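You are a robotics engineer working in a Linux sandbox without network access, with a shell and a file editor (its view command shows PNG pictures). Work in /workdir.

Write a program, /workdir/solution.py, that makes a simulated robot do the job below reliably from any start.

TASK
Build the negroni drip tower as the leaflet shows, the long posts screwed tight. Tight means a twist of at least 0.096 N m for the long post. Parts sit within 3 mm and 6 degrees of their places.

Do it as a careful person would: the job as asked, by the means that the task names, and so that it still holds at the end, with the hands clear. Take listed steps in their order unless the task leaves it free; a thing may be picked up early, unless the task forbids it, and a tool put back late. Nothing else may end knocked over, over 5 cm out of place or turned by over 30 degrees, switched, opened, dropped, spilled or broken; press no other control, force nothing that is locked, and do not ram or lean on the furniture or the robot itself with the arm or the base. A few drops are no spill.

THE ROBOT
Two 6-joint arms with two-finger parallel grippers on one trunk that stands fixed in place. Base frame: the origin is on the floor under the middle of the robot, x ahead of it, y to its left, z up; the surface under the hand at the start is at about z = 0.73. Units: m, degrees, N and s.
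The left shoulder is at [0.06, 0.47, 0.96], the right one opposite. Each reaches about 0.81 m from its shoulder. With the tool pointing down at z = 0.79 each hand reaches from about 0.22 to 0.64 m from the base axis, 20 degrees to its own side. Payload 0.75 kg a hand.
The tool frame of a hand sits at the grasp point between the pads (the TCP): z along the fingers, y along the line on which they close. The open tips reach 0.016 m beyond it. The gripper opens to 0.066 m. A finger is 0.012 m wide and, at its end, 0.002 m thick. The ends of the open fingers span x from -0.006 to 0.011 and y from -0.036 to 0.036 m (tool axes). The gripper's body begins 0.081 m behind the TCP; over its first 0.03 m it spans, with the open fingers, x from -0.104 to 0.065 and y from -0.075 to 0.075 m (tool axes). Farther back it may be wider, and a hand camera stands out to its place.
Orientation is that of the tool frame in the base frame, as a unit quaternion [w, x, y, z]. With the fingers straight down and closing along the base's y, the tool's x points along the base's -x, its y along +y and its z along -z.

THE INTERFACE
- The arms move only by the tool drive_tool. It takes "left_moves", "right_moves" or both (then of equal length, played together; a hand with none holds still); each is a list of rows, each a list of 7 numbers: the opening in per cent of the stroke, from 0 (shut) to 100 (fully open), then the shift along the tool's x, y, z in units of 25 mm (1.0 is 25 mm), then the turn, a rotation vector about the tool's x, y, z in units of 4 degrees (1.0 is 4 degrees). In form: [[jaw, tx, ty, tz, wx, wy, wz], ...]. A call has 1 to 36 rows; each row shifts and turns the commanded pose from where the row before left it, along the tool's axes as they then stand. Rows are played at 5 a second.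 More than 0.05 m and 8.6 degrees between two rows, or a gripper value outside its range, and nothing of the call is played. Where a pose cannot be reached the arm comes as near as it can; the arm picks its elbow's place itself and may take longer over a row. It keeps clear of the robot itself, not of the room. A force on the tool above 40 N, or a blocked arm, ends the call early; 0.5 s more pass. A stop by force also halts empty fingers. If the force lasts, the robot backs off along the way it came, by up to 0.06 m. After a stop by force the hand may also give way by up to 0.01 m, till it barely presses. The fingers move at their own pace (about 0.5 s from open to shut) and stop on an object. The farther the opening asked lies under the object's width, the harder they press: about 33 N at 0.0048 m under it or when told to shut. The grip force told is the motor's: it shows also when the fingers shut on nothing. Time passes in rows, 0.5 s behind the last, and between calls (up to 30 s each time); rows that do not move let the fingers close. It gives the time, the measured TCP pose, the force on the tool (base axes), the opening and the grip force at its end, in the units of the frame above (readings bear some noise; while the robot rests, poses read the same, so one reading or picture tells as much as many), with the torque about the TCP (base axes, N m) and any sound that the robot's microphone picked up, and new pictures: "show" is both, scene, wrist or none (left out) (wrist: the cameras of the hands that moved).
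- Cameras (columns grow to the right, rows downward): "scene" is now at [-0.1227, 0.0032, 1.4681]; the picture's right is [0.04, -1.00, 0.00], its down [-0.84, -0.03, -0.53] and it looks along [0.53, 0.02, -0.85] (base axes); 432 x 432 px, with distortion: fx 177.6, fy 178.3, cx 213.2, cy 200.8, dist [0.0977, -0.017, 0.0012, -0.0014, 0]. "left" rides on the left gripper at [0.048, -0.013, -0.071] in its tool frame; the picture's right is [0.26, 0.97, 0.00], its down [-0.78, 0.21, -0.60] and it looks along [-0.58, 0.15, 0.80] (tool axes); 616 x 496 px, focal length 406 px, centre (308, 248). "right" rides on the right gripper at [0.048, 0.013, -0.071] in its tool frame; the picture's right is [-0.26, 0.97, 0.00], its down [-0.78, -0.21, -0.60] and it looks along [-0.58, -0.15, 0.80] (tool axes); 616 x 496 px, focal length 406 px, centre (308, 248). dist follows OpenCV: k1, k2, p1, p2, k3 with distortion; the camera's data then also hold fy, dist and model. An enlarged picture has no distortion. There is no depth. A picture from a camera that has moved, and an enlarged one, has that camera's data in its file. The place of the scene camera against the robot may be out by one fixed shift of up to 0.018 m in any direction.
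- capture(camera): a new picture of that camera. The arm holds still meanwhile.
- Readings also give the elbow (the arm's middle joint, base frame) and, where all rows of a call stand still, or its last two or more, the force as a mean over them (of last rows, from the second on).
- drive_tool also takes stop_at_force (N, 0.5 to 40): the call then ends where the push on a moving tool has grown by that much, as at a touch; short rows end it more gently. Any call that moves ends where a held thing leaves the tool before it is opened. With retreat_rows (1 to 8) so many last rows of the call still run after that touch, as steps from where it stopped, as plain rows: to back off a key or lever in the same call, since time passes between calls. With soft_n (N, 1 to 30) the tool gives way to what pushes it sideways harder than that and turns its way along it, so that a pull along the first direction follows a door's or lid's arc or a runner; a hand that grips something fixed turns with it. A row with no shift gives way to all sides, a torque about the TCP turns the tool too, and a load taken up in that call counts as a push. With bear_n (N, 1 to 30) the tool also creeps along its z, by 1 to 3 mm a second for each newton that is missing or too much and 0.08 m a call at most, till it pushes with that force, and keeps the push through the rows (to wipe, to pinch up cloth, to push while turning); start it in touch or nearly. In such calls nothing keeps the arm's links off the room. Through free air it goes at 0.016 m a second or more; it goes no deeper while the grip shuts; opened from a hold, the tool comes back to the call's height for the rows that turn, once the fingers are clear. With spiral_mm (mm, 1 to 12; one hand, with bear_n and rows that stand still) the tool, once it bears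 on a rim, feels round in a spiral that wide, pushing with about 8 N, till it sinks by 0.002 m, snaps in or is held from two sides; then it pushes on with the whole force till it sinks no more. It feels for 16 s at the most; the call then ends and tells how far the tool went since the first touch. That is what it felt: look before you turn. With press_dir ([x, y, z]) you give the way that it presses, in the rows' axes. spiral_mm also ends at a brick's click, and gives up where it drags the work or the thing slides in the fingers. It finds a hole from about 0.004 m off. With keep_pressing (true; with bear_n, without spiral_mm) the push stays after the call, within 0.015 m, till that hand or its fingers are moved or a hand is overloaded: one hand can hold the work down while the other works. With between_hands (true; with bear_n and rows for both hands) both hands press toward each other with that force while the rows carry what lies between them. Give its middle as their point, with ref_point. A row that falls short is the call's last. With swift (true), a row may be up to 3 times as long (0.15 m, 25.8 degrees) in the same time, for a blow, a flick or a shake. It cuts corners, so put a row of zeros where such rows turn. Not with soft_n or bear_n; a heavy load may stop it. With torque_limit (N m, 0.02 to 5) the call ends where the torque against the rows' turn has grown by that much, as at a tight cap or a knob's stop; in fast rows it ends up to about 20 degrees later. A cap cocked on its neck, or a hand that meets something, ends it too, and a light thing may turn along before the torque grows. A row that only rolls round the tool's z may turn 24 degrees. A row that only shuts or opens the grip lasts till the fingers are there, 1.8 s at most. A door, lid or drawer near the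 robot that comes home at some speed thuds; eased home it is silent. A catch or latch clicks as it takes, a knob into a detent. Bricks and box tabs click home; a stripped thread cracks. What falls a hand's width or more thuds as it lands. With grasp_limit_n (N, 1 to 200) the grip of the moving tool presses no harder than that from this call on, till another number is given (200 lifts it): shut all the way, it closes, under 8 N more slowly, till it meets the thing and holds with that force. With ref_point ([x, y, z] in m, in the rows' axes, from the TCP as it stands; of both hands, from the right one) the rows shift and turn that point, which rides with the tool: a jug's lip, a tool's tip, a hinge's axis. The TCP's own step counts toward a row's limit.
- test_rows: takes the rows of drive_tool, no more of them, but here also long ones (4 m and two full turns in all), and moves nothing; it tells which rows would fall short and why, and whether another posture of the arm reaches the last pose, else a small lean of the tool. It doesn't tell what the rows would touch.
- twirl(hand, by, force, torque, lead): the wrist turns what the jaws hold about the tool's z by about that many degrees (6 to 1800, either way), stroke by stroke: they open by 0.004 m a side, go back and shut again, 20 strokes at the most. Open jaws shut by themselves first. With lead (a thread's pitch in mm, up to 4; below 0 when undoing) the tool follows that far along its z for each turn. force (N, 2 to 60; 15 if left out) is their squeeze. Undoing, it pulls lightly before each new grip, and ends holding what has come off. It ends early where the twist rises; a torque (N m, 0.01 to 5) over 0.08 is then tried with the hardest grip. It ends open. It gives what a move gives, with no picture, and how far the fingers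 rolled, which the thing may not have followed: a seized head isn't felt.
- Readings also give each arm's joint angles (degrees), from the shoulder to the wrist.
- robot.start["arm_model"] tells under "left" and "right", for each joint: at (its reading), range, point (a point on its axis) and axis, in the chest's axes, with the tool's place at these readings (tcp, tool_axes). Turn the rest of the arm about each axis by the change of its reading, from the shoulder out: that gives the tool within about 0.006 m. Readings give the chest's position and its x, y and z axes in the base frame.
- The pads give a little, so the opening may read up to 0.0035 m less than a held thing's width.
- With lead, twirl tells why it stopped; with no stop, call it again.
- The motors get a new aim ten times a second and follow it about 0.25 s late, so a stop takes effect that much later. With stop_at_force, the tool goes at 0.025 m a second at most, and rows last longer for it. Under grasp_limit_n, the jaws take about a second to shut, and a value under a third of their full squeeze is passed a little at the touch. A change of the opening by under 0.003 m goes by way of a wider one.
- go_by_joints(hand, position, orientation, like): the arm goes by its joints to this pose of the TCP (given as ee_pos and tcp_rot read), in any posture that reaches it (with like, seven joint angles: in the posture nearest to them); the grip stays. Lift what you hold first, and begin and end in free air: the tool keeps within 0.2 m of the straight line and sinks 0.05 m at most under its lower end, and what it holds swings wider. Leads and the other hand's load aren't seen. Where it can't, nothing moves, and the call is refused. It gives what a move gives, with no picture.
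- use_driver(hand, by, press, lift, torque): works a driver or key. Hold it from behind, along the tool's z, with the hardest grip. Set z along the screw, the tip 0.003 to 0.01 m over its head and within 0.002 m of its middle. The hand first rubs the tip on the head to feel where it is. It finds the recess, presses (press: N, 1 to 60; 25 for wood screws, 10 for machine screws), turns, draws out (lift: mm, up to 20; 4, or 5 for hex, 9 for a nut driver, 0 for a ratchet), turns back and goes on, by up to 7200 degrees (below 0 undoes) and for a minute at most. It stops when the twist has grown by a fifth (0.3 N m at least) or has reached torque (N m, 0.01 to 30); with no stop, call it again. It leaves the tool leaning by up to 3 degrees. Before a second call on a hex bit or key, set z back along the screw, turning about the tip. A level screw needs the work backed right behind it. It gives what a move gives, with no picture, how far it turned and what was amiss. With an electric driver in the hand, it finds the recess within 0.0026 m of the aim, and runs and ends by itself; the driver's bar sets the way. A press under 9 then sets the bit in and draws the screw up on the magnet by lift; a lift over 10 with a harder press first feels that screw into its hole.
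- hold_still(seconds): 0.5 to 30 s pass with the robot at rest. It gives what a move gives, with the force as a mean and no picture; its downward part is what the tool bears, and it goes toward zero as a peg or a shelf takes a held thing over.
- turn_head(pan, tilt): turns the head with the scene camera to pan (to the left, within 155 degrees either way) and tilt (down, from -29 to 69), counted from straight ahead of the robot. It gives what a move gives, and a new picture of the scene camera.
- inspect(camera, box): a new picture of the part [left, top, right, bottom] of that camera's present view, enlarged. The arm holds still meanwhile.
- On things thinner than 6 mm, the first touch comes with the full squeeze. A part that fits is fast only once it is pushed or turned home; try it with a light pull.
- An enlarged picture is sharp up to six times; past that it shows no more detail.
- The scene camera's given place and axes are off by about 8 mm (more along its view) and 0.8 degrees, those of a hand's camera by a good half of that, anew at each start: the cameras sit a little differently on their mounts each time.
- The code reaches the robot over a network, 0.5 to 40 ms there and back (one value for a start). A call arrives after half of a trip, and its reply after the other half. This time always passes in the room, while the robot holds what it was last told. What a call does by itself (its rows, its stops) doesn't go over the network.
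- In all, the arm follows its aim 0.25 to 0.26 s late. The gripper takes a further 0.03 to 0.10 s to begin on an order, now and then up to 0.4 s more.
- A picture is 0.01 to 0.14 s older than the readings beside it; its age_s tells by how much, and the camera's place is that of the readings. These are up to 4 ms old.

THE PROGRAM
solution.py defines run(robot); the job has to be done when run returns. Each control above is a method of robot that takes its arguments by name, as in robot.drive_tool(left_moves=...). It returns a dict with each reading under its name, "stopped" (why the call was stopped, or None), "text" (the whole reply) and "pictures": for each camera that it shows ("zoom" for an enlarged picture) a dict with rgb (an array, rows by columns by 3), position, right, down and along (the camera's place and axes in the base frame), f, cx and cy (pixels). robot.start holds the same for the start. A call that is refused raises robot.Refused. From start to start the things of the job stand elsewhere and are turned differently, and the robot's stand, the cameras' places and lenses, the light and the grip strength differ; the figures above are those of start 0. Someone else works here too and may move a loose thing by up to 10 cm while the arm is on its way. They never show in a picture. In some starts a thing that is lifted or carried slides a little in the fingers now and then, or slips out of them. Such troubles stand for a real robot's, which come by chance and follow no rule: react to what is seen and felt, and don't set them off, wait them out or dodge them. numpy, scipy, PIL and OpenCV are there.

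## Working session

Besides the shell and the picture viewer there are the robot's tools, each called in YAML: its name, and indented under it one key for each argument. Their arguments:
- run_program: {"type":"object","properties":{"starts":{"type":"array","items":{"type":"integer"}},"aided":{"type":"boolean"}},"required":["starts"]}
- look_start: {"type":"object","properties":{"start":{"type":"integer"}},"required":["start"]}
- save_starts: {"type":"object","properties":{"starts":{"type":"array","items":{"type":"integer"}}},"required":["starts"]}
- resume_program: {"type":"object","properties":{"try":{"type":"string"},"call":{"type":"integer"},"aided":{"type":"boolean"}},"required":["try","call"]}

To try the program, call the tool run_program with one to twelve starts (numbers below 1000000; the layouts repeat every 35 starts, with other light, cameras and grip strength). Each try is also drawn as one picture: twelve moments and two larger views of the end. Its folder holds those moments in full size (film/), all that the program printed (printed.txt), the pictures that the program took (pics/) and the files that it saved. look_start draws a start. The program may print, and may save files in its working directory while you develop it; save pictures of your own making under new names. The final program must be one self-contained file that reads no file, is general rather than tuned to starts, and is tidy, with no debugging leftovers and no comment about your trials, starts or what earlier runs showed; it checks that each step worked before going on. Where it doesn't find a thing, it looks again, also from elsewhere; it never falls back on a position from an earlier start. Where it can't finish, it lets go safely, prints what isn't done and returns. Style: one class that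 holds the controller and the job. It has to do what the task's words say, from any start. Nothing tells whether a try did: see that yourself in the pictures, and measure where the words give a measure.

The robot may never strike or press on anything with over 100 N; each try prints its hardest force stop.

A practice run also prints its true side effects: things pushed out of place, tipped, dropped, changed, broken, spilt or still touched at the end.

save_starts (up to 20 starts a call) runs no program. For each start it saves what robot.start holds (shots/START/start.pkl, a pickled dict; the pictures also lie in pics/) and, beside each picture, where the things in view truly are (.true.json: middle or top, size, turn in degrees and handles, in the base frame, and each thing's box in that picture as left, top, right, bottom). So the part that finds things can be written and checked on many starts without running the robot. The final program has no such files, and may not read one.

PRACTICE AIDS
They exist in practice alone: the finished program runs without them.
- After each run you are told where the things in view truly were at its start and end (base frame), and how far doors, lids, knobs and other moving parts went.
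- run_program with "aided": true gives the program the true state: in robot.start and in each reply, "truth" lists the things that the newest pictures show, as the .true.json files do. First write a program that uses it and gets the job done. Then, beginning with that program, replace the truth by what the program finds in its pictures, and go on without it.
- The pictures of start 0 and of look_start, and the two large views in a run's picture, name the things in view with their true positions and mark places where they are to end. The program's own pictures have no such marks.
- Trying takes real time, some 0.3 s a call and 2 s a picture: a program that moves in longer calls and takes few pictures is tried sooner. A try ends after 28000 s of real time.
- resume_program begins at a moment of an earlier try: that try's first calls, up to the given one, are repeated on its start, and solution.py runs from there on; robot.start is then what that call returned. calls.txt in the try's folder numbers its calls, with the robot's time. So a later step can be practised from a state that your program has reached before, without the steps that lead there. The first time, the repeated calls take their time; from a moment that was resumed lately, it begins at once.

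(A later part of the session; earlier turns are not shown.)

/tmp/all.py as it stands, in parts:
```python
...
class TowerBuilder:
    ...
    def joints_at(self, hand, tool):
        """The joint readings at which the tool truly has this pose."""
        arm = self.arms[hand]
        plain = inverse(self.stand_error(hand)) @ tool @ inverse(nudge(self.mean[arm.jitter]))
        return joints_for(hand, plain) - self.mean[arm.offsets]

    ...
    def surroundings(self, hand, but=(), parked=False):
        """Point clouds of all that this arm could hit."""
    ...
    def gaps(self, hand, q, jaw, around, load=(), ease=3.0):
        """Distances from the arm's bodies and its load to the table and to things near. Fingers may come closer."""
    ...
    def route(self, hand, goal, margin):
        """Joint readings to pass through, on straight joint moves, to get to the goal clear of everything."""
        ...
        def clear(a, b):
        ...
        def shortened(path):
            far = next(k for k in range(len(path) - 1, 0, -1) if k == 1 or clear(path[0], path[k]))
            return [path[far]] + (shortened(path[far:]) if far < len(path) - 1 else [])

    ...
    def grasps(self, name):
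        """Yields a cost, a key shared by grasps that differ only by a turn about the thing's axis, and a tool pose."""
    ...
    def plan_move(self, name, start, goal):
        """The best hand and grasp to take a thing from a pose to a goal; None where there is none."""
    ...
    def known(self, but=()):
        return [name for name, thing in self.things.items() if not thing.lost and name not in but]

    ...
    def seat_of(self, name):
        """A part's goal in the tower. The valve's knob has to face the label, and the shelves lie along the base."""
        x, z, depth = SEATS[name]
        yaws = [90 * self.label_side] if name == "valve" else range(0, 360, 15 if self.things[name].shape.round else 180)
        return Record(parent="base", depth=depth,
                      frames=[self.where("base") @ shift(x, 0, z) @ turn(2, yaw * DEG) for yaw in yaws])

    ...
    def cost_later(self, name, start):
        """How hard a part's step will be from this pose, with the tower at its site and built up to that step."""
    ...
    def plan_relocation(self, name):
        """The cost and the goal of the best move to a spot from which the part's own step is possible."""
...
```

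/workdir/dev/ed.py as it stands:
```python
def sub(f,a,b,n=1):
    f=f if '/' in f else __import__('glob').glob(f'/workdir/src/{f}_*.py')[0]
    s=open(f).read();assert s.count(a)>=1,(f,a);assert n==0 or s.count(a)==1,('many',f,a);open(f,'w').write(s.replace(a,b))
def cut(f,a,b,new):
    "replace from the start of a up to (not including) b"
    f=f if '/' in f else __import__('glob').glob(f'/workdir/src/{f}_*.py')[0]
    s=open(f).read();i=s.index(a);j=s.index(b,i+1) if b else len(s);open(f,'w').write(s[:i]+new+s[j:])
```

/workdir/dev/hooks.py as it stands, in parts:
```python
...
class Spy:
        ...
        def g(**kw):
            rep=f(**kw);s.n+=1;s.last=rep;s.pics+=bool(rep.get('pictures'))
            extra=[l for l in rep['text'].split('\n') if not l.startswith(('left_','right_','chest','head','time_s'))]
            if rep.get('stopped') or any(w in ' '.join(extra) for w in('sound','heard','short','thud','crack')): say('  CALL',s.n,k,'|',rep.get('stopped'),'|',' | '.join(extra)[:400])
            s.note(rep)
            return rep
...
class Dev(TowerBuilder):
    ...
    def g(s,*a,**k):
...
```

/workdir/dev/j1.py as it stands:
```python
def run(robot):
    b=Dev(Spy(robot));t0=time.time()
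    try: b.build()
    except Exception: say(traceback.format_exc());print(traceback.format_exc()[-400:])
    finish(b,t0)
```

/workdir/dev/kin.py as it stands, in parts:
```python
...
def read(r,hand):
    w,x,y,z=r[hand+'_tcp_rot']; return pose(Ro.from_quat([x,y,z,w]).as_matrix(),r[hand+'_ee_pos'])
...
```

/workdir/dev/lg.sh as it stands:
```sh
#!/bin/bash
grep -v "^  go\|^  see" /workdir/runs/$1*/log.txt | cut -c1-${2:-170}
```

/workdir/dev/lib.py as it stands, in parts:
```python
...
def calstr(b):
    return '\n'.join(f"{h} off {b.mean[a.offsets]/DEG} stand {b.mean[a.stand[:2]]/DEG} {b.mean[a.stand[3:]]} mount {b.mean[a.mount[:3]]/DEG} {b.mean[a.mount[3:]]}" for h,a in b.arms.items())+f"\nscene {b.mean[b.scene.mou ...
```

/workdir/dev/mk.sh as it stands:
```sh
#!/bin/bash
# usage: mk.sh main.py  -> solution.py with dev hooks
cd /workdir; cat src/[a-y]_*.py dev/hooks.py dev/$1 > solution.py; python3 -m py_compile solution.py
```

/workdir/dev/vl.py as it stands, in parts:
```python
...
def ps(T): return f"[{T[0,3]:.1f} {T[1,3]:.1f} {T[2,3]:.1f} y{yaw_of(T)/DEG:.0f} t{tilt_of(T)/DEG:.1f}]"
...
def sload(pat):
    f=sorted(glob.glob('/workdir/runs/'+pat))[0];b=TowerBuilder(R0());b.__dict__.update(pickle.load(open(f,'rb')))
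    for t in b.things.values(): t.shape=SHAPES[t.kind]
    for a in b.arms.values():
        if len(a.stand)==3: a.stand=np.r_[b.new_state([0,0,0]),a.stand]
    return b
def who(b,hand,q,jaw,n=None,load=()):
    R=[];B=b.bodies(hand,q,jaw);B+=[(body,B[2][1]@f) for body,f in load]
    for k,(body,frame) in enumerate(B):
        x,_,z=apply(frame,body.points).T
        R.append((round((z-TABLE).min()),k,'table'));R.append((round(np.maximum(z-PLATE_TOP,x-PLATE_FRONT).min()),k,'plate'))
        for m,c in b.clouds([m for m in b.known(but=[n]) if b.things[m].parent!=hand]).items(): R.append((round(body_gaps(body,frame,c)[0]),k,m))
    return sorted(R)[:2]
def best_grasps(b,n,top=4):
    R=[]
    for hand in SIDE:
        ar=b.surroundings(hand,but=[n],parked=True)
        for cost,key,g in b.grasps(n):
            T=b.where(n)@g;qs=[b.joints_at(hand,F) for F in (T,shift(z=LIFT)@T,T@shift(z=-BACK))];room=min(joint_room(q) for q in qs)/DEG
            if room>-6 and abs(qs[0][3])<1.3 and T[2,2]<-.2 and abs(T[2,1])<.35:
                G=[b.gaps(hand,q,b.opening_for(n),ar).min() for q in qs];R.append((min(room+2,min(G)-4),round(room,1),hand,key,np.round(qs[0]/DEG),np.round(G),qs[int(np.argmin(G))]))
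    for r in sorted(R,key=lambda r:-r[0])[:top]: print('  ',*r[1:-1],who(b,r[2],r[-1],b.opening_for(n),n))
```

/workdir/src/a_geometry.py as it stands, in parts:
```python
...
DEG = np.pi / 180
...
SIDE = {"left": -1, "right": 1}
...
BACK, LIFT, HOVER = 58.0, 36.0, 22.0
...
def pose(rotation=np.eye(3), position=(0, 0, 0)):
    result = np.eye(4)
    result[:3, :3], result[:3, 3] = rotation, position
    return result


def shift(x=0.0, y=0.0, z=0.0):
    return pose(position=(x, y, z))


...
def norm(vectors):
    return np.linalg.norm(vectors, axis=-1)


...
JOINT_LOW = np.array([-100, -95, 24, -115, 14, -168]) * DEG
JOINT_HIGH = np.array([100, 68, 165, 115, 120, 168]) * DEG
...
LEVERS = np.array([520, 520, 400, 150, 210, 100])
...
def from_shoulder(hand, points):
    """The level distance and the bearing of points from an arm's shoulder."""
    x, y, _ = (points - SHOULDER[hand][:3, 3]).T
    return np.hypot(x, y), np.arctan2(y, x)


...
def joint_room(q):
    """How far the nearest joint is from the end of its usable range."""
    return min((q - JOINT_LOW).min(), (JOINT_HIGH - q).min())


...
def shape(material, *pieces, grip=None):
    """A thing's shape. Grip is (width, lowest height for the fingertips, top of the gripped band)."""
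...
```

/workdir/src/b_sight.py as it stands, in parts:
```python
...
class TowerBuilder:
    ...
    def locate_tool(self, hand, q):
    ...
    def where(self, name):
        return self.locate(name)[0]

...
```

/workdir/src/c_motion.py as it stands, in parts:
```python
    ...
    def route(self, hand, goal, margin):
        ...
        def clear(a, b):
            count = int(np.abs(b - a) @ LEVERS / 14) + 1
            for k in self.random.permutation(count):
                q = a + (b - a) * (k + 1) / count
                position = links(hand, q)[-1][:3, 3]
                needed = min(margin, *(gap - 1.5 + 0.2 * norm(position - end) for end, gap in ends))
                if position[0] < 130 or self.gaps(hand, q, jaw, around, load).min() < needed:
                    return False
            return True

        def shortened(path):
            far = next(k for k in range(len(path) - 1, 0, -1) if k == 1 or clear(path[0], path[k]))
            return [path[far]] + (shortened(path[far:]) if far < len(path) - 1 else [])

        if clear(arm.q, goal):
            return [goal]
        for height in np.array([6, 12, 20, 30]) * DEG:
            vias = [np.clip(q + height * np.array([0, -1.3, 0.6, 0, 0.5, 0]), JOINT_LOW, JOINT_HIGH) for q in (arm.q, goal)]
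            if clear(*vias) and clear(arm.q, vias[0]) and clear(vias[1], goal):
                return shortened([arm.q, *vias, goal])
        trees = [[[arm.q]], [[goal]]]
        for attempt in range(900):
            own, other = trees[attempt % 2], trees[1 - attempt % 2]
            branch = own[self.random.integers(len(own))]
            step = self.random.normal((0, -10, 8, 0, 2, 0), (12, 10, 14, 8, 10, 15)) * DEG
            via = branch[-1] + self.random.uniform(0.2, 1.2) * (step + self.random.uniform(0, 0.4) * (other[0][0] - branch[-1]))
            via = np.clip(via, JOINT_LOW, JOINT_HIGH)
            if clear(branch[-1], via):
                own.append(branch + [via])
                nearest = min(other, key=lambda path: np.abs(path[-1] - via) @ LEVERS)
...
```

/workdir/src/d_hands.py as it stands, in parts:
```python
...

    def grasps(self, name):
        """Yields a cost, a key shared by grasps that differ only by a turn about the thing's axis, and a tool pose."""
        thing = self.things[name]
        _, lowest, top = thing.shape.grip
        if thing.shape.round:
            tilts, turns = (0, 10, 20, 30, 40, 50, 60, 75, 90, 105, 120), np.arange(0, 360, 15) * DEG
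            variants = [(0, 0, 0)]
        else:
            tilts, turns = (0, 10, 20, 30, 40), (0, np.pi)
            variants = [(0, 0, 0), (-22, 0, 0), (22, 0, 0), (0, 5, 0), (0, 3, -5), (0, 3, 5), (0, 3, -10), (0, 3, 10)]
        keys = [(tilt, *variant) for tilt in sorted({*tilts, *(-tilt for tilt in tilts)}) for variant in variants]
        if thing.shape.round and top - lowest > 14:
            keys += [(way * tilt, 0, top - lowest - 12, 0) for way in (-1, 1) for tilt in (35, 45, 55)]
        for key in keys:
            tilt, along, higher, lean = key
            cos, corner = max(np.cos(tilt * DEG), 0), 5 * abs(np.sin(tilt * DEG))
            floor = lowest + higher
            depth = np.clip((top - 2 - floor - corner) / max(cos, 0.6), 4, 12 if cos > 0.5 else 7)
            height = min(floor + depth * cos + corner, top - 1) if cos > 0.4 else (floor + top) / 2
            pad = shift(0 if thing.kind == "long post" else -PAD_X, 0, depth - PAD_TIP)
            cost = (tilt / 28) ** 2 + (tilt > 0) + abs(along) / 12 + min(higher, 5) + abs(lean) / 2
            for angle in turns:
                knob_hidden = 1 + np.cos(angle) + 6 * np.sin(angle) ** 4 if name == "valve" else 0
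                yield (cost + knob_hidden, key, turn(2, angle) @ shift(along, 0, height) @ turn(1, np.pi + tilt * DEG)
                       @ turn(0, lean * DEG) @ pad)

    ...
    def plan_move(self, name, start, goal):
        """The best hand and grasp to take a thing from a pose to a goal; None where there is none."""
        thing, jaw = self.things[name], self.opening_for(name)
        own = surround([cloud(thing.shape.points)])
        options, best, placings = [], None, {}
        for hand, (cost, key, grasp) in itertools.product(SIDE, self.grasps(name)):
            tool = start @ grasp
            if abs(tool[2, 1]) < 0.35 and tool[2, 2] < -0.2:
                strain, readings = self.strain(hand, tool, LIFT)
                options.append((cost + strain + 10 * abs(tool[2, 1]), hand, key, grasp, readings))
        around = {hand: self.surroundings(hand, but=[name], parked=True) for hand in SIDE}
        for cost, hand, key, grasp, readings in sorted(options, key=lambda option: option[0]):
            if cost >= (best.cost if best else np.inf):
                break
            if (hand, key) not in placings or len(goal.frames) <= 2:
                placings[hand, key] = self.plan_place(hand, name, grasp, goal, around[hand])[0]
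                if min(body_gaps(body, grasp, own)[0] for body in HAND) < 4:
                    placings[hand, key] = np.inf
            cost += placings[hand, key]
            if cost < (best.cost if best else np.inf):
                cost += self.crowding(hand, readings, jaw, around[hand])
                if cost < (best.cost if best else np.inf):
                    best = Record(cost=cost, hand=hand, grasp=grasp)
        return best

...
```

```bash
cd /workdir && cat dev/pl.py; cat > /tmp/t.py <<'E'
exec(open('/workdir/dev/vl.py').read())
b=sload('022_start0/st/0072_relocate.pkl')
print(calstr(b))
for n in b.known(): print(n,ps(b.where(n)))
for n in ('finial 1','finial 2'):
    print(n,[from_shoulder(h,b.where(n)[:3,3]) for h in SIDE]);best_grasps(b,n,8)
E
OMP_NUM_THREADS=1 python3 /tmp/t.py
```

```text
import sys;sys.path.insert(0,'/workdir/dev')
exec(open('/workdir/dev/lib.py').read())
import types;sys.modules['types'].SimpleNamespace=Record
class R0:
    def __init__(s,k): s.start=pickle.load(open(f'/workdir/shots/{k}/start.pkl','rb'))
def load(k):
    v,given,t0,t1,q=pickle.load(open(f'/workdir/pano/{k}.pkl','rb'));b=TowerBuilder(R0(k));b.scene.given=given;v.image=colours(v.rgb)
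    for h,a in b.arms.items(): a.q=q[h];a.gap=66
    tr={(t['name'],round(t['centre'][0],2),round(t['centre'][1],2)):t for t in [*t0,*t1.values()]}
    return b,v,list(tr.values())
left off [ 1.47 -0.06  0.32 -2.73 -0.52  0.42] stand [0. 0.] [ 1.22 -9.28  1.07] mount [0.14 0.11 0.04] [0.93 1.6  5.7 ]
right off [-1.45 -0.16 -0.16  2.53  2.6  -1.98] stand [0. 0.] [ -1.48 -10.     1.17] mount [-0.04  0.18  0.02] [-0.62  3.5   3.92]
scene [ 0.34  0.24 -0.01] [-5.    5.32  4.68]
base [471.0 88.7 729.9 y94 t0.0]
leaflet [692.4 -210.6 729.7 y-89 t0.3]
rack [614.4 319.8 730.3 y125 t0.3]
shelf rest [394.2 349.5 729.6 y106 t0.2]
long block [535.1 -203.7 730.2 y-91 t0.5]
small block [423.4 -292.4 730.4 y-1 t0.3]
long post 1 [563.5 394.2 739.7 y125 t0.3]
long post 2 [597.9 344.9 740.0 y125 t0.2]
flask [360.0 -172.1 730.0 y-0 t0.0]
funnel [334.3 75.9 729.8 y0 t0.0]
dark shelf [347.0 335.9 743.9 y105 t0.1]
chamber [452.8 -166.6 729.9 y-0 t0.2]
basket [338.3 -90.7 730.0 y0 t0.1]
spreader [590.5 75.9 730.3 y0 t1.0]
short post 1 [632.3 295.6 752.2 y125 t0.4]
short post 2 [666.4 246.1 752.4 y125 t0.3]
pale shelf [443.6 362.2 744.2 y105 t0.2]
finial 1 [608.5 -24.7 729.9 y-0 t0.1]
finial 2 [342.0 141.8 730.0 y0 t0.1]
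valve [303.9 -390.2 730.0 y-26 t0.0]
reservoir [609.6 85.8 743.0 y0 t0.4]
lid [461.4 -427.1 730.1 y0 t0.1]
finial 1 [(np.float64(738.6468782478918), np.float64(-0.7338044164367434)), (np.float64(706.5525731954021), np.float64(0.6819182061658113))]
   -3.0 right (-40, 0, 0, 0) [ 40.  71.  39.   6.  29. -10.] [ 4. 29. 35.] [(4, 0, 'table'), (4, 1, 'table')]
   -3.3 right (45, 0, 3.5, 0) [  47.   71.   41.  -42.   32. -121.] [ 3. 20. 29.] [(3, 3, 'table'), (4, 3, 'long block')]
   -3.6 right (-40, 0, 0, 0) [ 43.  72.  37. -17.  30.  23.] [ 4. 29. 35.] [(4, 0, 'table'), (4, 1, 'table')]
   -3.5 right (-50, 0, 0, 0) [ 47.  71.  43. -53.  28.  70.] [ 2. 17. 21.] [(2, 4, 'long block'), (3, 0, 'table')]
   -4.2 right (-45, 0, 3.5, 0) [ 47.  72.  38. -40.  33.  57.] [ 6. 26. 31.] [(6, 4, 'long block'), (7, 0, 'table')]
   -5.1 right (35, 0, 3.5, 0) [  43.   73.   32.  -13.   38. -161.] [ 2. 26. 19.] [(2, 3, 'long block'), (7, 0, 'table')]
   -1.8 right (-55, 0, 3.5, 0) [ 48.  70.  49. -70.  25.  87.] [ 1. 13. 21.] [(1, 4, 'long block'), (5, 0, 'long block')]
   0.4 right (-45, 0, 3.5, 0) [ 43.  68.  47. -25.  20.  32.] [ 0. 26. 29.] [(0, 4, 'long block'), (7, 0, 'table')]
finial 2 [(np.float64(432.71187794583267), np.float64(-0.8611016975835879)), (np.float64(673.6108300570493), np.float64(1.13892172113925))]
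   5.3 right (35, 0, 3.5, 0) [ 65.  63.  53.  11.  28. 161.] [10. 46. 32.] [(7, 0, 'table'), (7, 1, 'table')]
   9.7 left (35, 0, 3.5, 0) [ 53.  57.  66.  -9.  91. -18.] [10. 28. 29.] [(7, 0, 'table'), (7, 1, 'table')]
   5.7 left (-35, 0, 3.5, 0) [ 53.  55.  68.  -9.  90. 162.] [10. 40. 30.] [(7, 0, 'table'), (7, 1, 'table')]
   4.3 right (-35, 0, 3.5, 0) [ 65.  64.  51.  10.  30. -18.] [10. 44. 32.] [(7, 0, 'table'), (7, 1, 'table')]
   4.6 right (-35, 0, 3.5, 0) [ 68.  63.  51. -10.  28.  14.] [10. 41. 29.] [(7, 0, 'table'), (7, 1, 'table')]
   9.2 left (-35, 0, 3.5, 0) [  40.   54.   70.   18.   88. -159.] [10. 36. 40.] [(7, 0, 'table'), (7, 1, 'table')]
   13.9 left (35, 0, 3.5, 0) [ 56.  54.  71. -15.  86. -26.] [10. 46. 32.] [(7, 0, 'table'), (7, 1, 'table')]
   14.5 left (-35, 0, 3.5, 0) [ 56.  53.  73. -15.  85. 153.] [10. 44. 32.] [(7, 0, 'table'), (7, 1, 'table')]
```

```bash
cd /workdir && cat > /tmp/e.py <<'E'
exec(open('/workdir/dev/ed.py').read())
cut('c','        if clear(arm.q, goal):\n            return [goal]','        for attempt in range(900):','''        def ways_out(q):
            tool, paths = self.locate_tool(hand, q)[0], [[q]]
            for frame in (shift(z=35) @ tool, shift(z=90) @ tool, tool @ shift(z=-BACK)):
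                via = self.joints_at(hand, frame)
                paths += [[q, via]] * bool(joint_room(via) > 0 and np.abs(via - q).max() < 1 and clear(q, via))
            for path, height in itertools.product(paths[:], np.array([7, 15, 26]) * DEG):
                via = np.clip(path[-1] + height * np.array([0, -1.3, 0.6, 0, 0.5, 0]), JOINT_LOW, JOINT_HIGH)
                paths += [path + [via]] * clear(path[-1], via)
            return paths

        if clear(arm.q, goal):
            return [goal]
        trees = ways_out(arm.q), ways_out(goal)
        pairs = [(np.abs(np.diff(first + last[::-1], axis=0)).sum(0) @ LEVERS, first, last)
                 for first, last in itertools.product(*trees)]
        for _, first, last in sorted(pairs, key=lambda pair: pair[0]):
            if clear(first[-1], last[-1]):
                return shortened(first + last[::-1])
''')
cut('d','    def grasps(self, name):','        for key in keys:','''    def grasps(self, name, far):
        """Yields a cost, a key shared by grasps that differ only by a turn about the thing's axis, and a tool pose.

        A thing that is far from both arms gets a finer choice.
        """
        thing = self.things[name]
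        _, lowest, top = thing.shape.grip
        if thing.shape.round:
            turns = np.arange(0, 360, 7.5 if far else 15) * DEG
            keys = [(tilt, 0, 0, 0) for tilt in (0, 10, 20, 30, 40, 50, 60, 75, 90, 105, 120)]
            bands = (99, 12, 8.5) if far else (12,)
            keys += [(tilt, 0, max(top - lowest - band, 0), 0) for band in bands
                     for tilt in (range(28, 66, 3) if far else (35, 45, 55)) if band == 99 or top - lowest > band + 1]
        else:
            turns = (0, np.pi)
            variants = [(0, 0, 0), (-22, 0, 0), (22, 0, 0), (0, 5, 0), (0, 3, -5), (0, 3, 5), (0, 3, -10), (0, 3, 10)]
            keys = [(tilt, *variant) for tilt in (0, 10, 20, 30, 40) for variant in variants]
        keys = sorted({(way * tilt, *variant) for tilt, *variant in keys for way in (-1, 1)})
''')
sub('d','''        for hand, (cost, key, grasp) in itertools.product(SIDE, self.grasps(name)):''','''        far = min(from_shoulder(hand, start[:3, 3])[0] for hand in SIDE) > 670
        for hand, (cost, key, grasp) in itertools.product(SIDE, self.grasps(name, far)):''')
sub('/workdir/dev/vl.py','b.grasps(n)','b.grasps(n,True)')
E
python3 /tmp/e.py; cat > /tmp/t.py <<'E'
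exec(open('/workdir/dev/vl.py').read())
b=sload('022_start0/st/0072_relocate.pkl')
n='finial 1';best_grasps(b,n,6)
t=time.time();print(b.cost_later(n,b.where(n)),time.time()-t)
t=time.time();c,g=b.plan_relocation(n);print(c,g and ps(g.frames[0]),time.time()-t)
b=sload('022_start0/st/0321_install.pkl')
for h in SIDE: print(h,b.arms[h].q/DEG)
for k in range(2):
  n='long post 2';p=b.plan_move(n,b.where(n),b.seat_of(n));goal=b.joints_at(p.hand,b.where(n)@p.grasp@shift(z=-BACK));print(p.hand,goal/DEG)
  t=time.time()
  try: print(np.round(np.array(b.route(p.hand,goal,22))/DEG),time.time()-t)
  except Failure as e: print(e,time.time()-t)
E
OMP_NUM_THREADS=1 python3 /tmp/t.py
```

```text
   -0.1 right (-40, 0, 7.0, 0) [42. 68. 43. -6. 27.  7.] [ 9. 34. 40.] [(9, 4, 'long block'), (11, 0, 'table')]
   -0.3 right (-40, 0, 7.0, 0) [ 40.  68.  43.   6.  27. -11.] [ 8. 34. 40.] [(8, 4, 'long block'), (11, 0, 'table')]
   -0.8 right (-40, 0, 7.0, 0) [ 43.  69.  42. -17.  29.  24.] [ 9. 34. 38.] [(9, 4, 'long block'), (11, 0, 'table')]
   0.9 right (-43, 0, 7.0, 0) [ 43.  67.  47. -22.  23.  28.] [ 5. 30. 35.] [(5, 4, 'long block'), (11, 0, 'table')]
   0.3 right (-43, 0, 7.0, 0) [ 38.  68.  45.  22.  25. -32.] [ 5. 30. 35.] [(5, 4, 'long block'), (10, 1, 'table')]
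   -0.7 right (-43, 0, 7.0, 0) [ 45.  69.  43. -32.  28.  43.] [ 5. 31. 36.] [(5, 4, 'long block'), (11, 0, 'table')]
13.61476312237457 1.563659906387329
19.461437289294032 [527.8 -376.0 730.0 y0 t0.0] 13.446404218673706
left [  57.01   41.51   54.5     2.62   84.43 -150.25]
right [ -5.34 -21.48 114.83   0.1   86.88  -0.41]
left [10.75 43.16 53.64  2.73 83.14  1.95]
no free way for the left arm 6.011758089065552
left [10.75 43.16 53.64  2.73 83.14  1.95]
no free way for the left arm 6.048285961151123
```

```bash
cd /workdir && cat > /tmp/t.py <<'E'
exec(open('/workdir/dev/vl.py').read())
b=sload('022_start0/st/0321_install.pkl')
h='left';a=b.arms[h];print(a.gap,a.jaw,ps(b.where(h)))
for n in b.known(): print(n,ps(b.where(n)))
n='long post 2';p=b.plan_move(n,b.where(n),b.seat_of(n));goal=b.joints_at(p.hand,b.where(n)@p.grasp@shift(z=-BACK))
ar=b.surroundings(h)
for q in (a.q,goal):
  T=b.locate_tool(h,q)[0];print(ps(T))
  for z in (0,10,20,35,60,90):
    v=b.joints_at(h,shift(z=z)@T);print(z,np.round(v/DEG),round(b.gaps(h,v,max(a.gap,a.jaw),ar).min(),1),who(b,h,v,max(a.gap,a.jaw)))
E
OMP_NUM_THREADS=1 python3 /tmp/t.py; sed -n '/call 287/,/call 326/p' runs/022_start0/log.txt | grep -v "^  see" | tail -22 | cut -c1-200
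```

```text
37.699999999999996 38 [344.8 -0.5 913.2 y-28 t179.8]
base [330.7 62.6 730.1 y103 t0.1]
leaflet [693.0 -210.3 729.7 y-89 t0.2]
rack [614.4 319.8 730.2 y125 t0.3]
shelf rest [394.3 349.3 729.6 y106 t0.2]
long block [535.8 -203.6 730.1 y-91 t0.5]
small block [424.3 -292.6 730.3 y-1 t0.3]
long post 1 [345.6 -1.6 744.3 y103 t0.1]
long post 2 [597.7 344.6 740.0 y125 t0.3]
flask [360.7 -172.4 730.0 y-0 t0.0]
funnel [479.9 560.1 728.6 y76 t0.5]
dark shelf [347.1 335.6 743.8 y105 t0.1]
chamber [453.6 -166.7 730.0 y-0 t0.2]
basket [338.9 -90.9 730.0 y0 t0.1]
spreader [590.8 76.3 730.2 y-0 t0.9]
short post 1 [632.4 295.6 752.2 y125 t0.6]
short post 2 [666.7 246.2 752.4 y125 t0.6]
pale shelf [443.7 362.0 744.1 y105 t0.2]
finial 1 [608.8 -24.7 729.9 y0 t0.1]
finial 2 [491.5 488.3 729.3 y41 t1.5]
valve [304.9 -390.5 730.0 y-25 t0.0]
reservoir [609.7 86.1 743.3 y0 t0.4]
lid [462.5 -427.1 730.0 y0 t0.0]
[344.8 -0.5 913.2 y-28 t179.8]
0 [  57.   42.   55.    3.   84. -150.] 16.6 [(14, 0, 'long post 1'), (14, 1, 'long post 1')]
10 [  57.   41.   53.    3.   86. -150.] 18.5 [(16, 0, 'long post 1'), (16, 1, 'long post 1')]
20 [  57.   41.   51.    3.   88. -150.] 26.1 [(23, 0, 'long post 1'), (23, 1, 'long post 1')]
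35 [  57.   41.   49.    3.   91. -150.] 41.1 [(38, 0, 'long post 1'), (38, 1, 'long post 1')]
60 [  57.   41.   43.    3.   96. -150.] 48.6 [(63, 0, 'long post 1'), (63, 1, 'long post 1')]
90 [  57.   43.   34.    3.  103. -150.] 47.2 [(65, 7, 'plate'), (99, 0, 'base')]
[596.9 344.8 902.0 y170 t179.7]
0 [11. 43. 54.  3. 83.  2.] 17.0 [(14, 0, 'long post 2'), (14, 1, 'long post 2')]
10 [11. 43. 52.  3. 85.  2.] 17.0 [(14, 0, 'long post 2'), (14, 1, 'long post 2')]
20 [11. 43. 51.  3. 87.  2.] 19.1 [(16, 0, 'long post 2'), (16, 1, 'long post 2')]
35 [11. 42. 48.  3. 89.  2.] 34.1 [(31, 0, 'long post 2'), (31, 1, 'long post 2')]
60 [11. 43. 43.  3. 94.  2.] 59.1 [(56, 0, 'long post 2'), (56, 1, 'long post 2')]
90 [ 11.  44.  34.   3. 101.   2.] 63.3 [(63, 7, 'plate'), (99, 0, 'base')]
  go roll 280 twist 0.087 sq 19
  go roll 4 twist 0.098 sq 20
  go roll 4 twist 0.156 sq 19
  go roll 4 twist 0.196 sq 20
  go roll 4 twist 0.133 sq 19
  go roll 4 twist 0.107 sq 19
  go roll -300 twist 0.050 sq 0
  go 310 l 1 q [ 57  44  60   3  76 150] err [-0.05  0.96  0.12] 0.30 F [  9.3 -13.4  -1.5] gap 37.8
  go 311 l 1 q [ 57  44  60   3  76 150] err [-0.05  0.96 -2.27] 0.23 F [-6.3 11.8  0.4] gap 37.8
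  go roll 280 twist 0.159 sq 26
  go roll 4 twist 0.149 sq 26
  go roll 4 twist 0.153 sq 26
  go roll 4 twist 0.207 sq 27
  go roll 4 twist 0.248 sq 26
  go roll 4 twist 0.128 sq 26
  go 320 l 6 q [  57   42   54    3   85 -150] err [-0.15  1.41 -0.25] 0.18 F [ 0.9 -0.8 -5.1] gap 37.7
relocate['finial 1'] call 321 t=734.3 cpu=100
install['long post 2'] call 321 t=734.3 cpu=105
!! call 321 pick['long post 2', 'left'] Failure no free way for the left arm ['pick', 'travel', 'route']
withdraw[] call 321 t=734.3 cpu=109
  go 326 l 53 q [ -5 -21 114   0  87   0] err [ 1.45 -0.92 -0.08] 0.43 F [5.9 0.  2.2] gap 49.7
work[] call 326 t=758.5 cpu=109
```

```bash
cd /workdir && cat > /tmp/e.py <<'E'
exec(open('/workdir/dev/ed.py').read())
sub('c','gap - 1.5 + 0.2 * norm(position - end) for','gap - 1.5 + 0.25 * max(norm(position - end) - 30, 0) for')
E
python3 /tmp/e.py; cat > /tmp/t.py <<'E'
exec(open('/workdir/dev/vl.py').read())
b=sload('022_start0/st/0321_install.pkl')
for k in range(2):
  n='long post 2';p=b.plan_move(n,b.where(n),b.seat_of(n));goal=b.joints_at(p.hand,b.where(n)@p.grasp@shift(z=-BACK));print(p.hand,goal/DEG)
  t=time.time()
  try: print(np.round(np.array(b.route(p.hand,goal,22))/DEG),time.time()-t)
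  except Failure as e: print(e,time.time()-t)
E
OMP_NUM_THREADS=1 python3 /tmp/t.py; python3 dev/lint.py; dev/mk.sh j1.py
```

```text
left [10.75 43.16 53.64  2.73 83.14  1.95]
[[  57.   41.   49.    3.   91. -150.]
 [  11.   42.   48.    3.   89.    2.]
 [  11.   43.   54.    3.   83.    2.]] 0.2712531089782715
left [10.75 43.16 53.64  2.73 83.14  1.95]
[[  57.   41.   49.    3.   91. -150.]
 [  11.   42.   48.    3.   89.    2.]
 [  11.   43.   54.    3.   83.    2.]] 0.2567906379699707
undefined set()
no attr set() unused methods set()
unused top set() lines 2050 long 1
```

run_program:
  starts: [0,1,2,3,4,5]
  aided: true

```text
start 0: the program ran to its end; ended at 1442 s after 723 calls; force stops 0; side effects: none; picture: runs/024_start0/film.png
truly, at the start (base frame, m): tower base middle [0.473, 0.101, 0.743], turned -85.0 degrees; short post middle [0.631, 0.309, 0.801], turned -54.0 degrees; short post middle [0.666, 0.26, 0.801], turned -54.0 degrees; finial middle [0.61, -0.011, 0.743], turned -127.0 degrees; dark shelf middle [0.347, 0.346, 0.749], turned -74.0 degrees; pale shelf middle [0.443, 0.374, 0.749], turned -74.0 degrees; flask middle [0.365, -0.161, 0.763], turned -113.0 degrees; copper funnel middle [0.337, 0.087, 0.746], turned 45.0 degrees; infusion chamber middle [0.458, -0.154, 0.758], turned -106.0 degrees; peel basket middle [0.343, -0.08, 0.748], turned 8.0 degrees; drip spreader middle [0.593, 0.09, 0.738], turned -141.0 degrees; drip valve middle [0.317, -0.379, 0.751], turned 86.0 degrees; reservoir middle [0.61, 0.1, 0.775], turned -167.0 degrees; reservoir lid middle [0.469, -0.413, 0.743], turned 72.0 degrees; long post middle [0.562, 0.406, 0.815], turned 126.0 degrees; long post middle [0.597, 0.358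, 0.815], turned 126.0 degrees
truly, at the end (base frame, m): tower base middle [0.311, 0.062, 0.743], turned -84.0 degrees; short post middle [0.318, -0.003, 0.927], turned -116.0 degrees; short post middle [0.424, 0.218, 0.741], turned -135.0 degrees; finial middle [0.61, -0.011, 0.743], turned -127.0 degrees; dark shelf middle [0.311, 0.062, 0.873], turned -84.0 degrees; pale shelf middle [0.443, 0.374, 0.749], turned -74.0 degrees; flask middle [0.311, 0.063, 0.783], turned -65.0 degrees; copper funnel middle [0.311, 0.062, 0.816], turned 66.0 degrees; infusion chamber middle [0.311, 0.062, 0.886], turned -91.0 degrees; peel basket middle [0.311, 0.062, 0.905], turned -91.0 degrees; drip spreader middle [0.311, 0.062, 0.925], turned -165.0 degrees; drip valve middle [0.317, -0.379, 0.751], turned 86.0 degrees; reservoir middle [0.482, 0.584, 0.76], turned -16.0 degrees; reservoir lid middle [0.469, -0.413, 0.743], turned 72.0 degrees; long post middle [0.318, -0.003, 0.819], turned 68.0 degrees; long post middle [0.303, 0.128, 0.819], turned 79.0 degrees
Not done: short post 2, pale shelf, finial 1, finial 2, valve, reservoir, lid (there is no way to bring the short post 2 to its place)

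start 1: the program ran to its end; ended at 449 s after 141 calls; force stops 0; side effects: none; picture: runs/024_start1/film.png
truly, at the start (base frame, m): tower base middle [0.469, 0.07, 0.743], turned -89.0 degrees; short post middle [0.641, 0.263, 0.801], turned -84.0 degrees; short post middle [0.648, 0.203, 0.801], turned -84.0 degrees; finial middle [0.474, -0.091, 0.743], turned -33.0 degrees; dark shelf middle [0.348, 0.29, 0.749], turned -50.0 degrees; pale shelf middle [0.425, 0.353, 0.749], turned -50.0 degrees; flask middle [0.38, -0.108, 0.763], turned 161.0 degrees; copper funnel middle [0.425, -0.424, 0.746], turned -11.0 degrees; infusion chamber middle [0.609, 0.104, 0.758], turned 32.0 degrees; peel basket middle [0.327, -0.021, 0.748], turned -109.0 degrees; drip spreader middle [0.304, -0.176, 0.737], turned -89.0 degrees; drip valve middle [0.293, -0.093, 0.751], turned 163.0 degrees; reservoir middle [0.627, -0.163, 0.757], turned 102.0 degrees; reservoir lid middle [0.337, -0.286, 0.743], turned 135.0 degrees; long post middle [0.628, 0.382, 0.815], turned 96.0 degrees; long post middle [0.635, 0.323, 0.815], turned 96.0 degrees
truly, at the end (base frame, m): tower base middle [0.303, 0.033, 0.743], turned -90.0 degrees; short post middle [0.641, 0.263, 0.801], turned -84.0 degrees; short post middle [0.648, 0.203, 0.801], turned -84.0 degrees; finial middle [0.474, -0.091, 0.743], turned -33.0 degrees; dark shelf middle [0.348, 0.29, 0.749], turned -50.0 degrees; pale shelf middle [0.425, 0.353, 0.749], turned -50.0 degrees; flask middle [0.38, -0.108, 0.763], turned 161.0 degrees; copper funnel middle [0.425, -0.424, 0.746], turned -11.0 degrees; infusion chamber middle [0.609, 0.104, 0.758], turned 32.0 degrees; peel basket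 middle [0.49, 0.572, 0.748], turned -63.0 degrees; drip spreader middle [0.304, -0.176, 0.737], turned -89.0 degrees; drip valve middle [0.293, -0.093, 0.751], turned 163.0 degrees; reservoir middle [0.627, -0.163, 0.757], turned 102.0 degrees; reservoir lid middle [0.337, -0.286, 0.743], turned 135.0 degrees; long post middle [0.628, 0.382, 0.815], turned 96.0 degrees; long post middle [0.635, 0.323, 0.815], turned 96.0 degrees
n build
    self.work()
    ~~~~~~~~~^^
  File "solution.py", line 2134, in g
    try: r=f(s,*a,**k)
           ~^^^^^^^^^^
  File "solution.py", line 1991, in work
    awkward = self.look_ahead(awkward)
  File "solution.py", line 1870, in look_ahead
    awkward += [name] * (cost == np.inf)
               ~~~~~~~^~~~~~~~~~~~~~~~~~
TypeError: can't multiply sequence by non-int of type 'numpy.bool'

start 2: the program ran to its end; ended at 879 s after 401 calls; force stops 0; side effects: none; picture: runs/024_start2/film.png
truly, at the start (base frame, m): tower base middle [0.46, -0.105, 0.743], turned -82.0 degrees; short post middle [0.561, 0.181, 0.801], turned -80.0 degrees; finial middle [0.337, -0.203, 0.743], turned -166.0 degrees; short post middle [0.571, 0.122, 0.801], turned -80.0 degrees; finial middle [0.63, 0.042, 0.743], turned -73.0 degrees; dark shelf middle [0.349, 0.181, 0.749], turned -97.0 degrees; pale shelf middle [0.449, 0.169, 0.749], turned -97.0 degrees; flask middle [0.602, -0.173, 0.763], turned -132.0 degrees; copper funnel middle [0.337, -0.248, 0.746], turned -176.0 degrees; infusion chamber middle [0.438, -0.278, 0.758], turned -9.0 degrees; peel basket middle [0.332, 0.019, 0.748], turned 139.0 degrees; drip spreader middle [0.444, -0.388, 0.737], turned 156.0 degrees; drip valve middle [0.536, -0.58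, 0.751], turned 5.0 degrees; reservoir middle [0.442, -0.368, 0.775], turned 46.0 degrees; reservoir lid middle [0.334, -0.342, 0.743], turned 120.0 degrees; long post middle [0.541, 0.299, 0.815], turned 100.0 degrees
truly, at the end (base frame, m): tower base middle [0.328, -0.026, 0.743], turned -83.0 degrees; short post middle [0.561, 0.181, 0.801], turned -80.0 degrees; short post middle [0.571, 0.122, 0.801], turned -80.0 degrees; finial middle [0.63, 0.042, 0.743], turned -73.0 degrees; dark shelf middle [0.349, 0.181, 0.749], turned -97.0 degrees; pale shelf middle [0.449, 0.169, 0.749], turned -97.0 degrees; flask middle [0.328, -0.025, 0.783], turned -157.0 degrees; infusion chamber middle [0.438, -0.278, 0.758], turned -9.0 degrees; peel basket middle [0.454, -0.609, 0.748], turned 33.0 degrees; drip spreader middle [0.444, -0.388, 0.737], turned 156.0 degrees; drip valve middle [0.536, -0.58, 0.751], turned 5.0 degrees; reservoir middle [0.442, -0.368, 0.775], turned 46.0 degrees; long post middle [0.336, -0.092, 0.819], turned 52.0 degrees; long post middle [0.32, 0.039, 0.819], turned 70.0 degrees; shelf rest middle [0.399, 0.175, 0.737], turned -97.0 degrees; post block middle [0.556, 0.211, 0.747], turned -80.0 degrees
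n build
    self.work()
    ~~~~~~~~~^^
  File "solution.py", line 2134, in g
    try: r=f(s,*a,**k)
           ~^^^^^^^^^^
  File "solution.py", line 1991, in work
    awkward = self.look_ahead(awkward)
  File "solution.py", line 1870, in look_ahead
    awkward += [name] * (cost == np.inf)
               ~~~~~~~^~~~~~~~~~~~~~~~~~
TypeError: can't multiply sequence by non-int of type 'numpy.bool'

start 3: the program ran to its end; ended at 1374 s after 712 calls; force stops 0; side effects: none; picture: runs/024_start3/film.png
truly, at the start (base frame, m): tower base middle [0.518, 0.064, 0.743], turned 31.0 degrees; short post middle [0.577, 0.304, 0.801], turned -116.0 degrees; finial middle [0.351, 0.059, 0.743], turned 15.0 degrees; short post middle [0.551, 0.25, 0.801], turned -116.0 degrees; finial middle [0.399, -0.126, 0.743], turned -2.0 degrees; dark shelf middle [0.293, 0.313, 0.749], turned -82.0 degrees; pale shelf middle [0.392, 0.327, 0.749], turned -82.0 degrees; flask middle [0.334, -0.105, 0.763], turned -155.0 degrees; copper funnel middle [0.616, -0.235, 0.746], turned 17.0 degrees; infusion chamber middle [0.473, -0.206, 0.758], turned 28.0 degrees; peel basket middle [0.331, 0.127, 0.748], turned 99.0 degrees; drip spreader middle [0.411, -0.416, 0.737], turned -173.0 degrees; drip valve middle [0.558, -0.436, 0.751], turned -175.0 degrees; reservoir middle [0.515, -0.108, 0.773], turned 68.0 degrees; reservoir lid middle [0.348, -0.226, 0.743], turned 96.0 degrees; long post middle [0.63, 0.412, 0.815], turned 64.0 degrees
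truly, at the end (base frame, m): tower base middle [0.355, 0.038, 0.743], turned 33.0 degrees; short post middle [0.3, 0.002, 0.927], turned -116.0 degrees; finial middle [0.3, 0.002, 0.977], turned 37.0 degrees; short post middle [0.41, 0.074, 0.927], turned -116.0 degrees; finial middle [0.41, 0.073, 0.977], turned -59.0 degrees; dark shelf middle [0.355, 0.038, 0.873], turned 33.0 degrees; pale shelf middle [0.355, 0.038, 0.959], turned -147.0 degrees; flask middle [0.355, 0.038, 0.783], turned 178.0 degrees; copper funnel middle [0.356, 0.038, 0.816], turned 95.0 degrees; infusion chamber middle [0.356, 0.038, 0.886], turned 104.0 degrees; peel basket middle [0.355, 0.038, 0.905], turned 95.0 degrees; drip spreader middle [0.355, 0.038, 0.925], turned 155.0 degrees; drip valve middle [0.358, 0.034, 0.967], turned 34.0 degrees; reservoir middle [0.355, 0.038, 1.004], turned 72.0 degrees; reservoir lid middle [0.355, 0.038, 1.04], turned -5.0 degrees; long post middle [0.299, 0.002, 0.819], turned 10.0 degrees
The tower is built.

start 4: the program ran to its end; ended at 1244 s after 458 calls; force stops 0; side effects: none; picture: runs/024_start4/film.png
truly, at the start (base frame, m): tower base middle [0.42, -0.1, 0.743], turned -90.0 degrees; short post middle [0.487, 0.148, 0.801], turned -87.0 degrees; short post middle [0.491, 0.088, 0.801], turned -87.0 degrees; finial middle [0.386, -0.285, 0.743], turned -138.0 degrees; dark shelf middle [0.293, 0.171, 0.749], turned -99.0 degrees; pale shelf middle [0.392, 0.155, 0.749], turned -99.0 degrees; flask middle [0.404, -0.394, 0.763], turned -101.0 degrees; copper funnel middle [0.513, -0.007, 0.746], turned 84.0 degrees; infusion chamber middle [0.281, -0.041, 0.758], turned 121.0 degrees; peel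 basket middle [0.283, -0.244, 0.748], turned -4.0 degrees; drip spreader middle [0.552, -0.589, 0.737], turned -75.0 degrees; drip valve middle [0.331, -0.428, 0.751], turned 87.0 degrees; reservoir middle [0.525, -0.186, 0.76], turned -95.0 degrees; reservoir lid middle [0.356, -0.617, 0.743], turned 85.0 degrees; long post middle [0.481, 0.267, 0.815], turned 93.0 degrees; long post middle [0.484, 0.208, 0.815], turned 93.0 degrees
truly, at the end (base frame, m): tower base middle [0.302, -0.105, 0.743], turned -90.0 degrees; short post middle [0.487, 0.148, 0.801], turned -87.0 degrees; finial middle [0.448, -0.216, 0.743], turned 15.0 degrees; short post middle [0.319, -0.1, 0.767], turned 31.0 degrees; finial middle [0.386, -0.285, 0.743], turned -138.0 degrees; dark shelf middle [0.293, 0.171, 0.749], turned -99.0 degrees; pale shelf middle [0.392, 0.155, 0.749], turned -99.0 degrees; flask middle [0.404, -0.394, 0.763], turned -101.0 degrees; copper funnel middle [0.549, -0.029, 0.744], turned -135.0 degrees; infusion chamber middle [0.474, 0.379, 0.758], turned 166.0 degrees; peel basket middle [0.283, -0.244, 0.748], turned -4.0 degrees; drip spreader middle [0.552, -0.589, 0.737], turned -75.0 degrees; drip valve middle [0.331, -0.428, 0.751], turned 87.0 degrees; reservoir middle [0.525, -0.186, 0.76], turned -95.0 degrees; reservoir lid middle [0.356, -0.617, 0.743], turned 85.0 degrees; long post middle [0.518, -0.012, 0.741], turned 16.0 degrees
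Not done: long post 2, flask, funnel, dark shelf, chamber, basket, spreader, short post 1, short post 2, pale shelf, finial 1, finial 2, valve, reservoir, lid (there is no way to bring the long post 2 to its place)

start 5: the program ran to its end; ended at 477 s after 148 calls; force stops 0; side effects: none; picture: runs/024_start5/film.png
truly, at the start (base frame, m): tower base middle [0.475, 0.049, 0.743], turned -89.0 degrees; short post middle [0.668, 0.222, 0.801], turned -85.0 degrees; short post middle [0.673, 0.162, 0.801], turned -85.0 degrees; dark shelf middle [0.407, 0.344, 0.749], turned -84.0 degrees; pale shelf middle [0.506, 0.355, 0.749], turned -84.0 degrees; flask middle [0.339, -0.041, 0.763], turned -59.0 degrees; copper funnel middle [0.527, -0.089, 0.746], turned 136.0 degrees; infusion chamber middle [0.295, -0.344, 0.758], turned 83.0 degrees; peel basket middle [0.298, -0.133, 0.748], turned -106.0 degrees; drip spreader middle [0.6, -0.405, 0.737], turned 174.0 degrees; drip valve middle [0.423, -0.255, 0.751], turned 74.0 degrees; reservoir middle [0.415, -0.137, 0.76], turned 88.0 degrees; reservoir lid middle [0.444, -0.419, 0.743], turned 163.0 degrees; long post middle [0.658, 0.341, 0.815], turned 95.0 degrees; long post middle [0.663, 0.281, 0.815], turned 95.0 degrees; shelf rest middle [0.457, 0.35, 0.737], turned -84.0 degrees
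truly, at the end (base frame, m): tower base middle [0.294, 0.005, 0.743], turned -89.0 degrees; short post middle [0.668, 0.222, 0.801], turned -85.0 degrees; finial middle [0.397, 0.199, 0.743], turned 13.0 degrees; short post middle [0.673, 0.162, 0.801], turned -85.0 degrees; dark shelf middle [0.407, 0.344, 0.749], turned -84.0 degrees; pale shelf middle [0.506, 0.355, 0.749], turned -84.0 degrees; flask middle [0.506, -0.493, 0.763], turned -118.0 degrees; copper funnel middle [0.527, -0.089, 0.746], turned 136.0 degrees; infusion chamber middle [0.295, -0.344, 0.758], turned 83.0 degrees; peel basket middle [0.298, -0.133, 0.748], turned -106.0 degrees; drip spreader middle [0.6, -0.405, 0.737], turned 174.0 degrees; drip valve middle [0.423, -0.255, 0.751], turned 74.0 degrees; reservoir middle [0.415, -0.137, 0.76], turned 88.0 degrees; reservoir lid middle [0.444, -0.419, 0.743], turned 163.0 degrees; long post middle [0.658, 0.341, 0.815], turned 95.0 degrees; long post middle [0.663, 0.281, 0.815], turned 95.0 degrees
n build
    self.work()
    ~~~~~~~~~^^
  File "solution.py", line 2134, in g
    try: r=f(s,*a,**k)
           ~^^^^^^^^^^
  File "solution.py", line 1991, in work
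    awkward = self.look_ahead(awkward)
  File "solution.py", line 1870, in look_ahead
    awkward += [name] * (cost == np.inf)
               ~~~~~~~^~~~~~~~~~~~~~~~~~
TypeError: can't multiply sequence by non-int of type 'numpy.bool'
```

```bash
cd /workdir; dev/lg.sh 024_start3 200
```

```text
work[] call 0 t=0.0 cpu=0
  find_all 16 missing []
  ex 52 valve [ 550 -446  752] err[ -8 -10   1] t0/0 dyaw-89.9
  ex 54 spreader [ 402 -423  738] err[-9 -7  1] t0/0
  ex 56 funnel [ 607 -239  746] err[-9 -4  0] t0/0
  ex 58 lid [ 337 -232  743] err[-11  -6   0] t0/0
  ex 60 chamber [ 463 -211  758] err[-10  -5   0] t0/0
  ex 62 finial 2 [ 388 -130  743] err[-11  -4   0] t0/0
  ex 64 reservoir [ 504 -111  772] err[-11  -3  -1] t3/4
  ex 66 flask [ 322 -111  763] err[-12  -6   0] t0/0
  ex 68 finial 1 [338  55 743] err[-13  -4   0] t0/0
  ex 72 basket [318 122 748] err[-13  -5   0] t0/0
  find_all 72 missing []
scan[] call 72 t=242.4 cpu=62
  label -1 base [506  60 743] err[-12  -4   0] t0/0 dyaw-0.0
left off [-1.37 -0.48 -0.33  3.06  1.02  2.48] stand [-0.14  0.76] [-12.04  -3.56   1.82] mount [-0.03  0.16  0.05] [ 2.15 -2.74  4.51]
right off [ 0.37 -0.76  0.27  0.04 -1.9  -2.99] stand [-0.29  0.57] [-13.67  -7.8    2.  ] mount [-0.08  0.03  0.04] [-5.74 -4.1  -2.05]
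scene [ 0.16  0.05 -0.43] [ 2.34  6.44 11.39]
  site [506.3 60.2 729.8 y31 t0.1] [344.0 38.0 729.8 y31 t0.1]
relocate['basket'] call 76 t=264.2 cpu=69
  held left tilt 0 gap 45.6
  lower 92 basket 0.0
relocate['finial 1'] call 95 t=316.7 cpu=72
  held left tilt 0 gap 16.4
  lower 107 finial 1 -0.2
drag[] call 110 t=352.5 cpu=78
  dragged base [339  34 743] err[-13  -5   0] t0/0 dyaw0.8 site [344.0 38.0 729.8 y31 t0.1]
install['long post 1'] call 126 t=390.2 cpu=84
  held left tilt 10 gap 19.5
  lower 148 long post 1 0.5
  seat 151 long post 1 [284  -3 825] err[-12  -5   1] t0/0
screw_in['long post 1'] call 151 t=435.6 cpu=86
  twist 0.148 [336.5 30.3 729.7 y35 t0.0]
install['long post 2'] call 227 t=539.2 cpu=87
  held left tilt 0 gap 19.5
  slid 238 long post 2 [-0.2 1.2 114.9 y105 t179.0]
  slid 240 long post 2 [0.3 0.1 124.0 y105 t179.6]
  slid 247 long post 2 [0.5 -0.2 123.9 y105 t179.5]
  lower 247 long post 2 3.3
  lower 256 long post 2 1.1
  seat 259 long post 2 [392  69 825] err[96 68 -7] t0/0 (old)
screw_in['long post 2'] call 259 t=598.4 cpu=91
  twist 0.186 [342.8 32.7 729.7 y33 t0.0]
install['flask'] call 342 t=694.9 cpu=92
  held right tilt 40 gap 52.7
  lower 360 flask 5.0
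  lower 371 flask 0.6
  seat 374 flask [343  33 783] err[-12  -5   0] t0/0
install['funnel'] call 374 t=753.2 cpu=95
  held right tilt 20 gap 29.1
  lower 392 funnel 0.0
  seat 395 funnel [343  32 816] err[-13  -6   0] t0/0
install['dark shelf'] call 395 t=788.8 cpu=97
  held left tilt 0 gap 53.0
  lower 419 dark shelf 24.2
  lower 428 dark shelf 0.6
  seat 431 dark shelf [344  34 873] err[-11  -3   0] t0/0 dyaw0.5
install['chamber'] call 431 t=852.9 cpu=101
  held right tilt 20 gap 46.8
  lower 451 chamber 0.5
  seat 454 chamber [344  33 885] err[-11  -5  -1] t0/0
install['basket'] call 454 t=902.4 cpu=104
  held left tilt 0 gap 44.3
  lower 479 basket 0.5
  seat 482 basket [343  34 905] err[-12  -5   0] t0/0
install['spreader'] call 482 t=954.8 cpu=106
  held right tilt 20 gap 45.3
  lower 504 spreader 1.0
  seat 507 spreader [344  33 925] err[-11  -6   0] t0/0
install['short post 1'] call 507 t=1006.6 cpu=108
  held left tilt 10 gap 19.5
  lower 529 short post 1 0.9
  seat 532 short post 1 [288  -3 927] err[-12  -5   0] t0/0
install['short post 2'] call 532 t=1056.2 cpu=111
  held left tilt 0 gap 19.5
  lower 554 short post 2 0.9
  seat 557 short post 2 [398  70 927] err[-12  -4   0] t0/0
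install['pale shelf'] call 557 t=1093.8 cpu=112
  held left tilt 0 gap 53.0
  lower 578 pale shelf 1.2
  seat 581 pale shelf [342  34 959] err[-13  -3   0] t0/0 dyaw0.6
install['finial 1'] call 581 t=1138.6 cpu=115
  held left tilt 10 gap 16.7
  lower 605 finial 1 -0.2
  misfit finial 1 0.88 [0.0 -0.9 -2.2 y-15 t0.2]
  misfit finial 1 0.88 [0.0 -0.9 -2.2 y-15 t0.2]
  seat 608 finial 1 [288  -4 977] err[-12  -6   0] t0/0
install['finial 2'] call 608 t=1184.9 cpu=117
  held right tilt 35 gap 17.0
  lower 633 finial 2 -0.0
  misfit finial 2 0.88 [2.0 0.9 -1.4 y-90 t2.1]
  misfit finial 2 0.88 [2.0 0.9 -1.4 y-90 t2.1]
  seat 636 finial 2 [398  69 977] err[-11  -4   0] t0/0
install['valve'] call 636 t=1238.3 cpu=119
  held right tilt 30 gap 27.6
  slid 649 valve [-1.9 0.4 45.2 y-14 t152.5]
  lower 657 valve 2.1
  seat 660 valve [344  34 965] err[-14   0  -2] t0/0 dyaw-89.5
install['reservoir'] call 660 t=1282.3 cpu=121
  held right tilt 30 gap 51.8
  lower 680 reservoir 0.6
  seat 683 reservoir [ 344   34 1004] err[-11  -4   0] t0/0
install['lid'] call 683 t=1320.6 cpu=123
  held right tilt 30 gap 12.4
  lower 702 lid -1.4
  misfit lid 0.93 [0.4 0.8 -2.3 y-135 t0.3]
  misfit lid 0.93 [0.4 0.8 -2.3 y-135 t0.3]
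  seat 705 lid [ 344   34 1042] err[-11  -4   2] t0/0
withdraw[] call 705 t=1361.0 cpu=126
left off [-1.37 -0.42 -0.38  3.09  0.98  2.34] stand [-0.07  0.64] [-12.46  -3.37   1.79] mount [-0.03  0.25 -0.11] [ 2.2  -2.98  5.23]
right off [ 0.4  -0.59  0.23  0.06 -1.91 -2.94] stand [-0.25  0.4 ] [-13.18  -7.63   1.69] mount [-0.12  0.06 -0.01] [-5.74 -4.5  -2.12]
scene [ 0.23  0.07 -0.47] [ 1.82  7.34 12.32]
END calls 710 pics 166 cpu 126 wall 1051 undone []
OFF ['valve[ 0 -5  2] t0 y-89', 'lid[ 0  0 -2] t0 y0']
```

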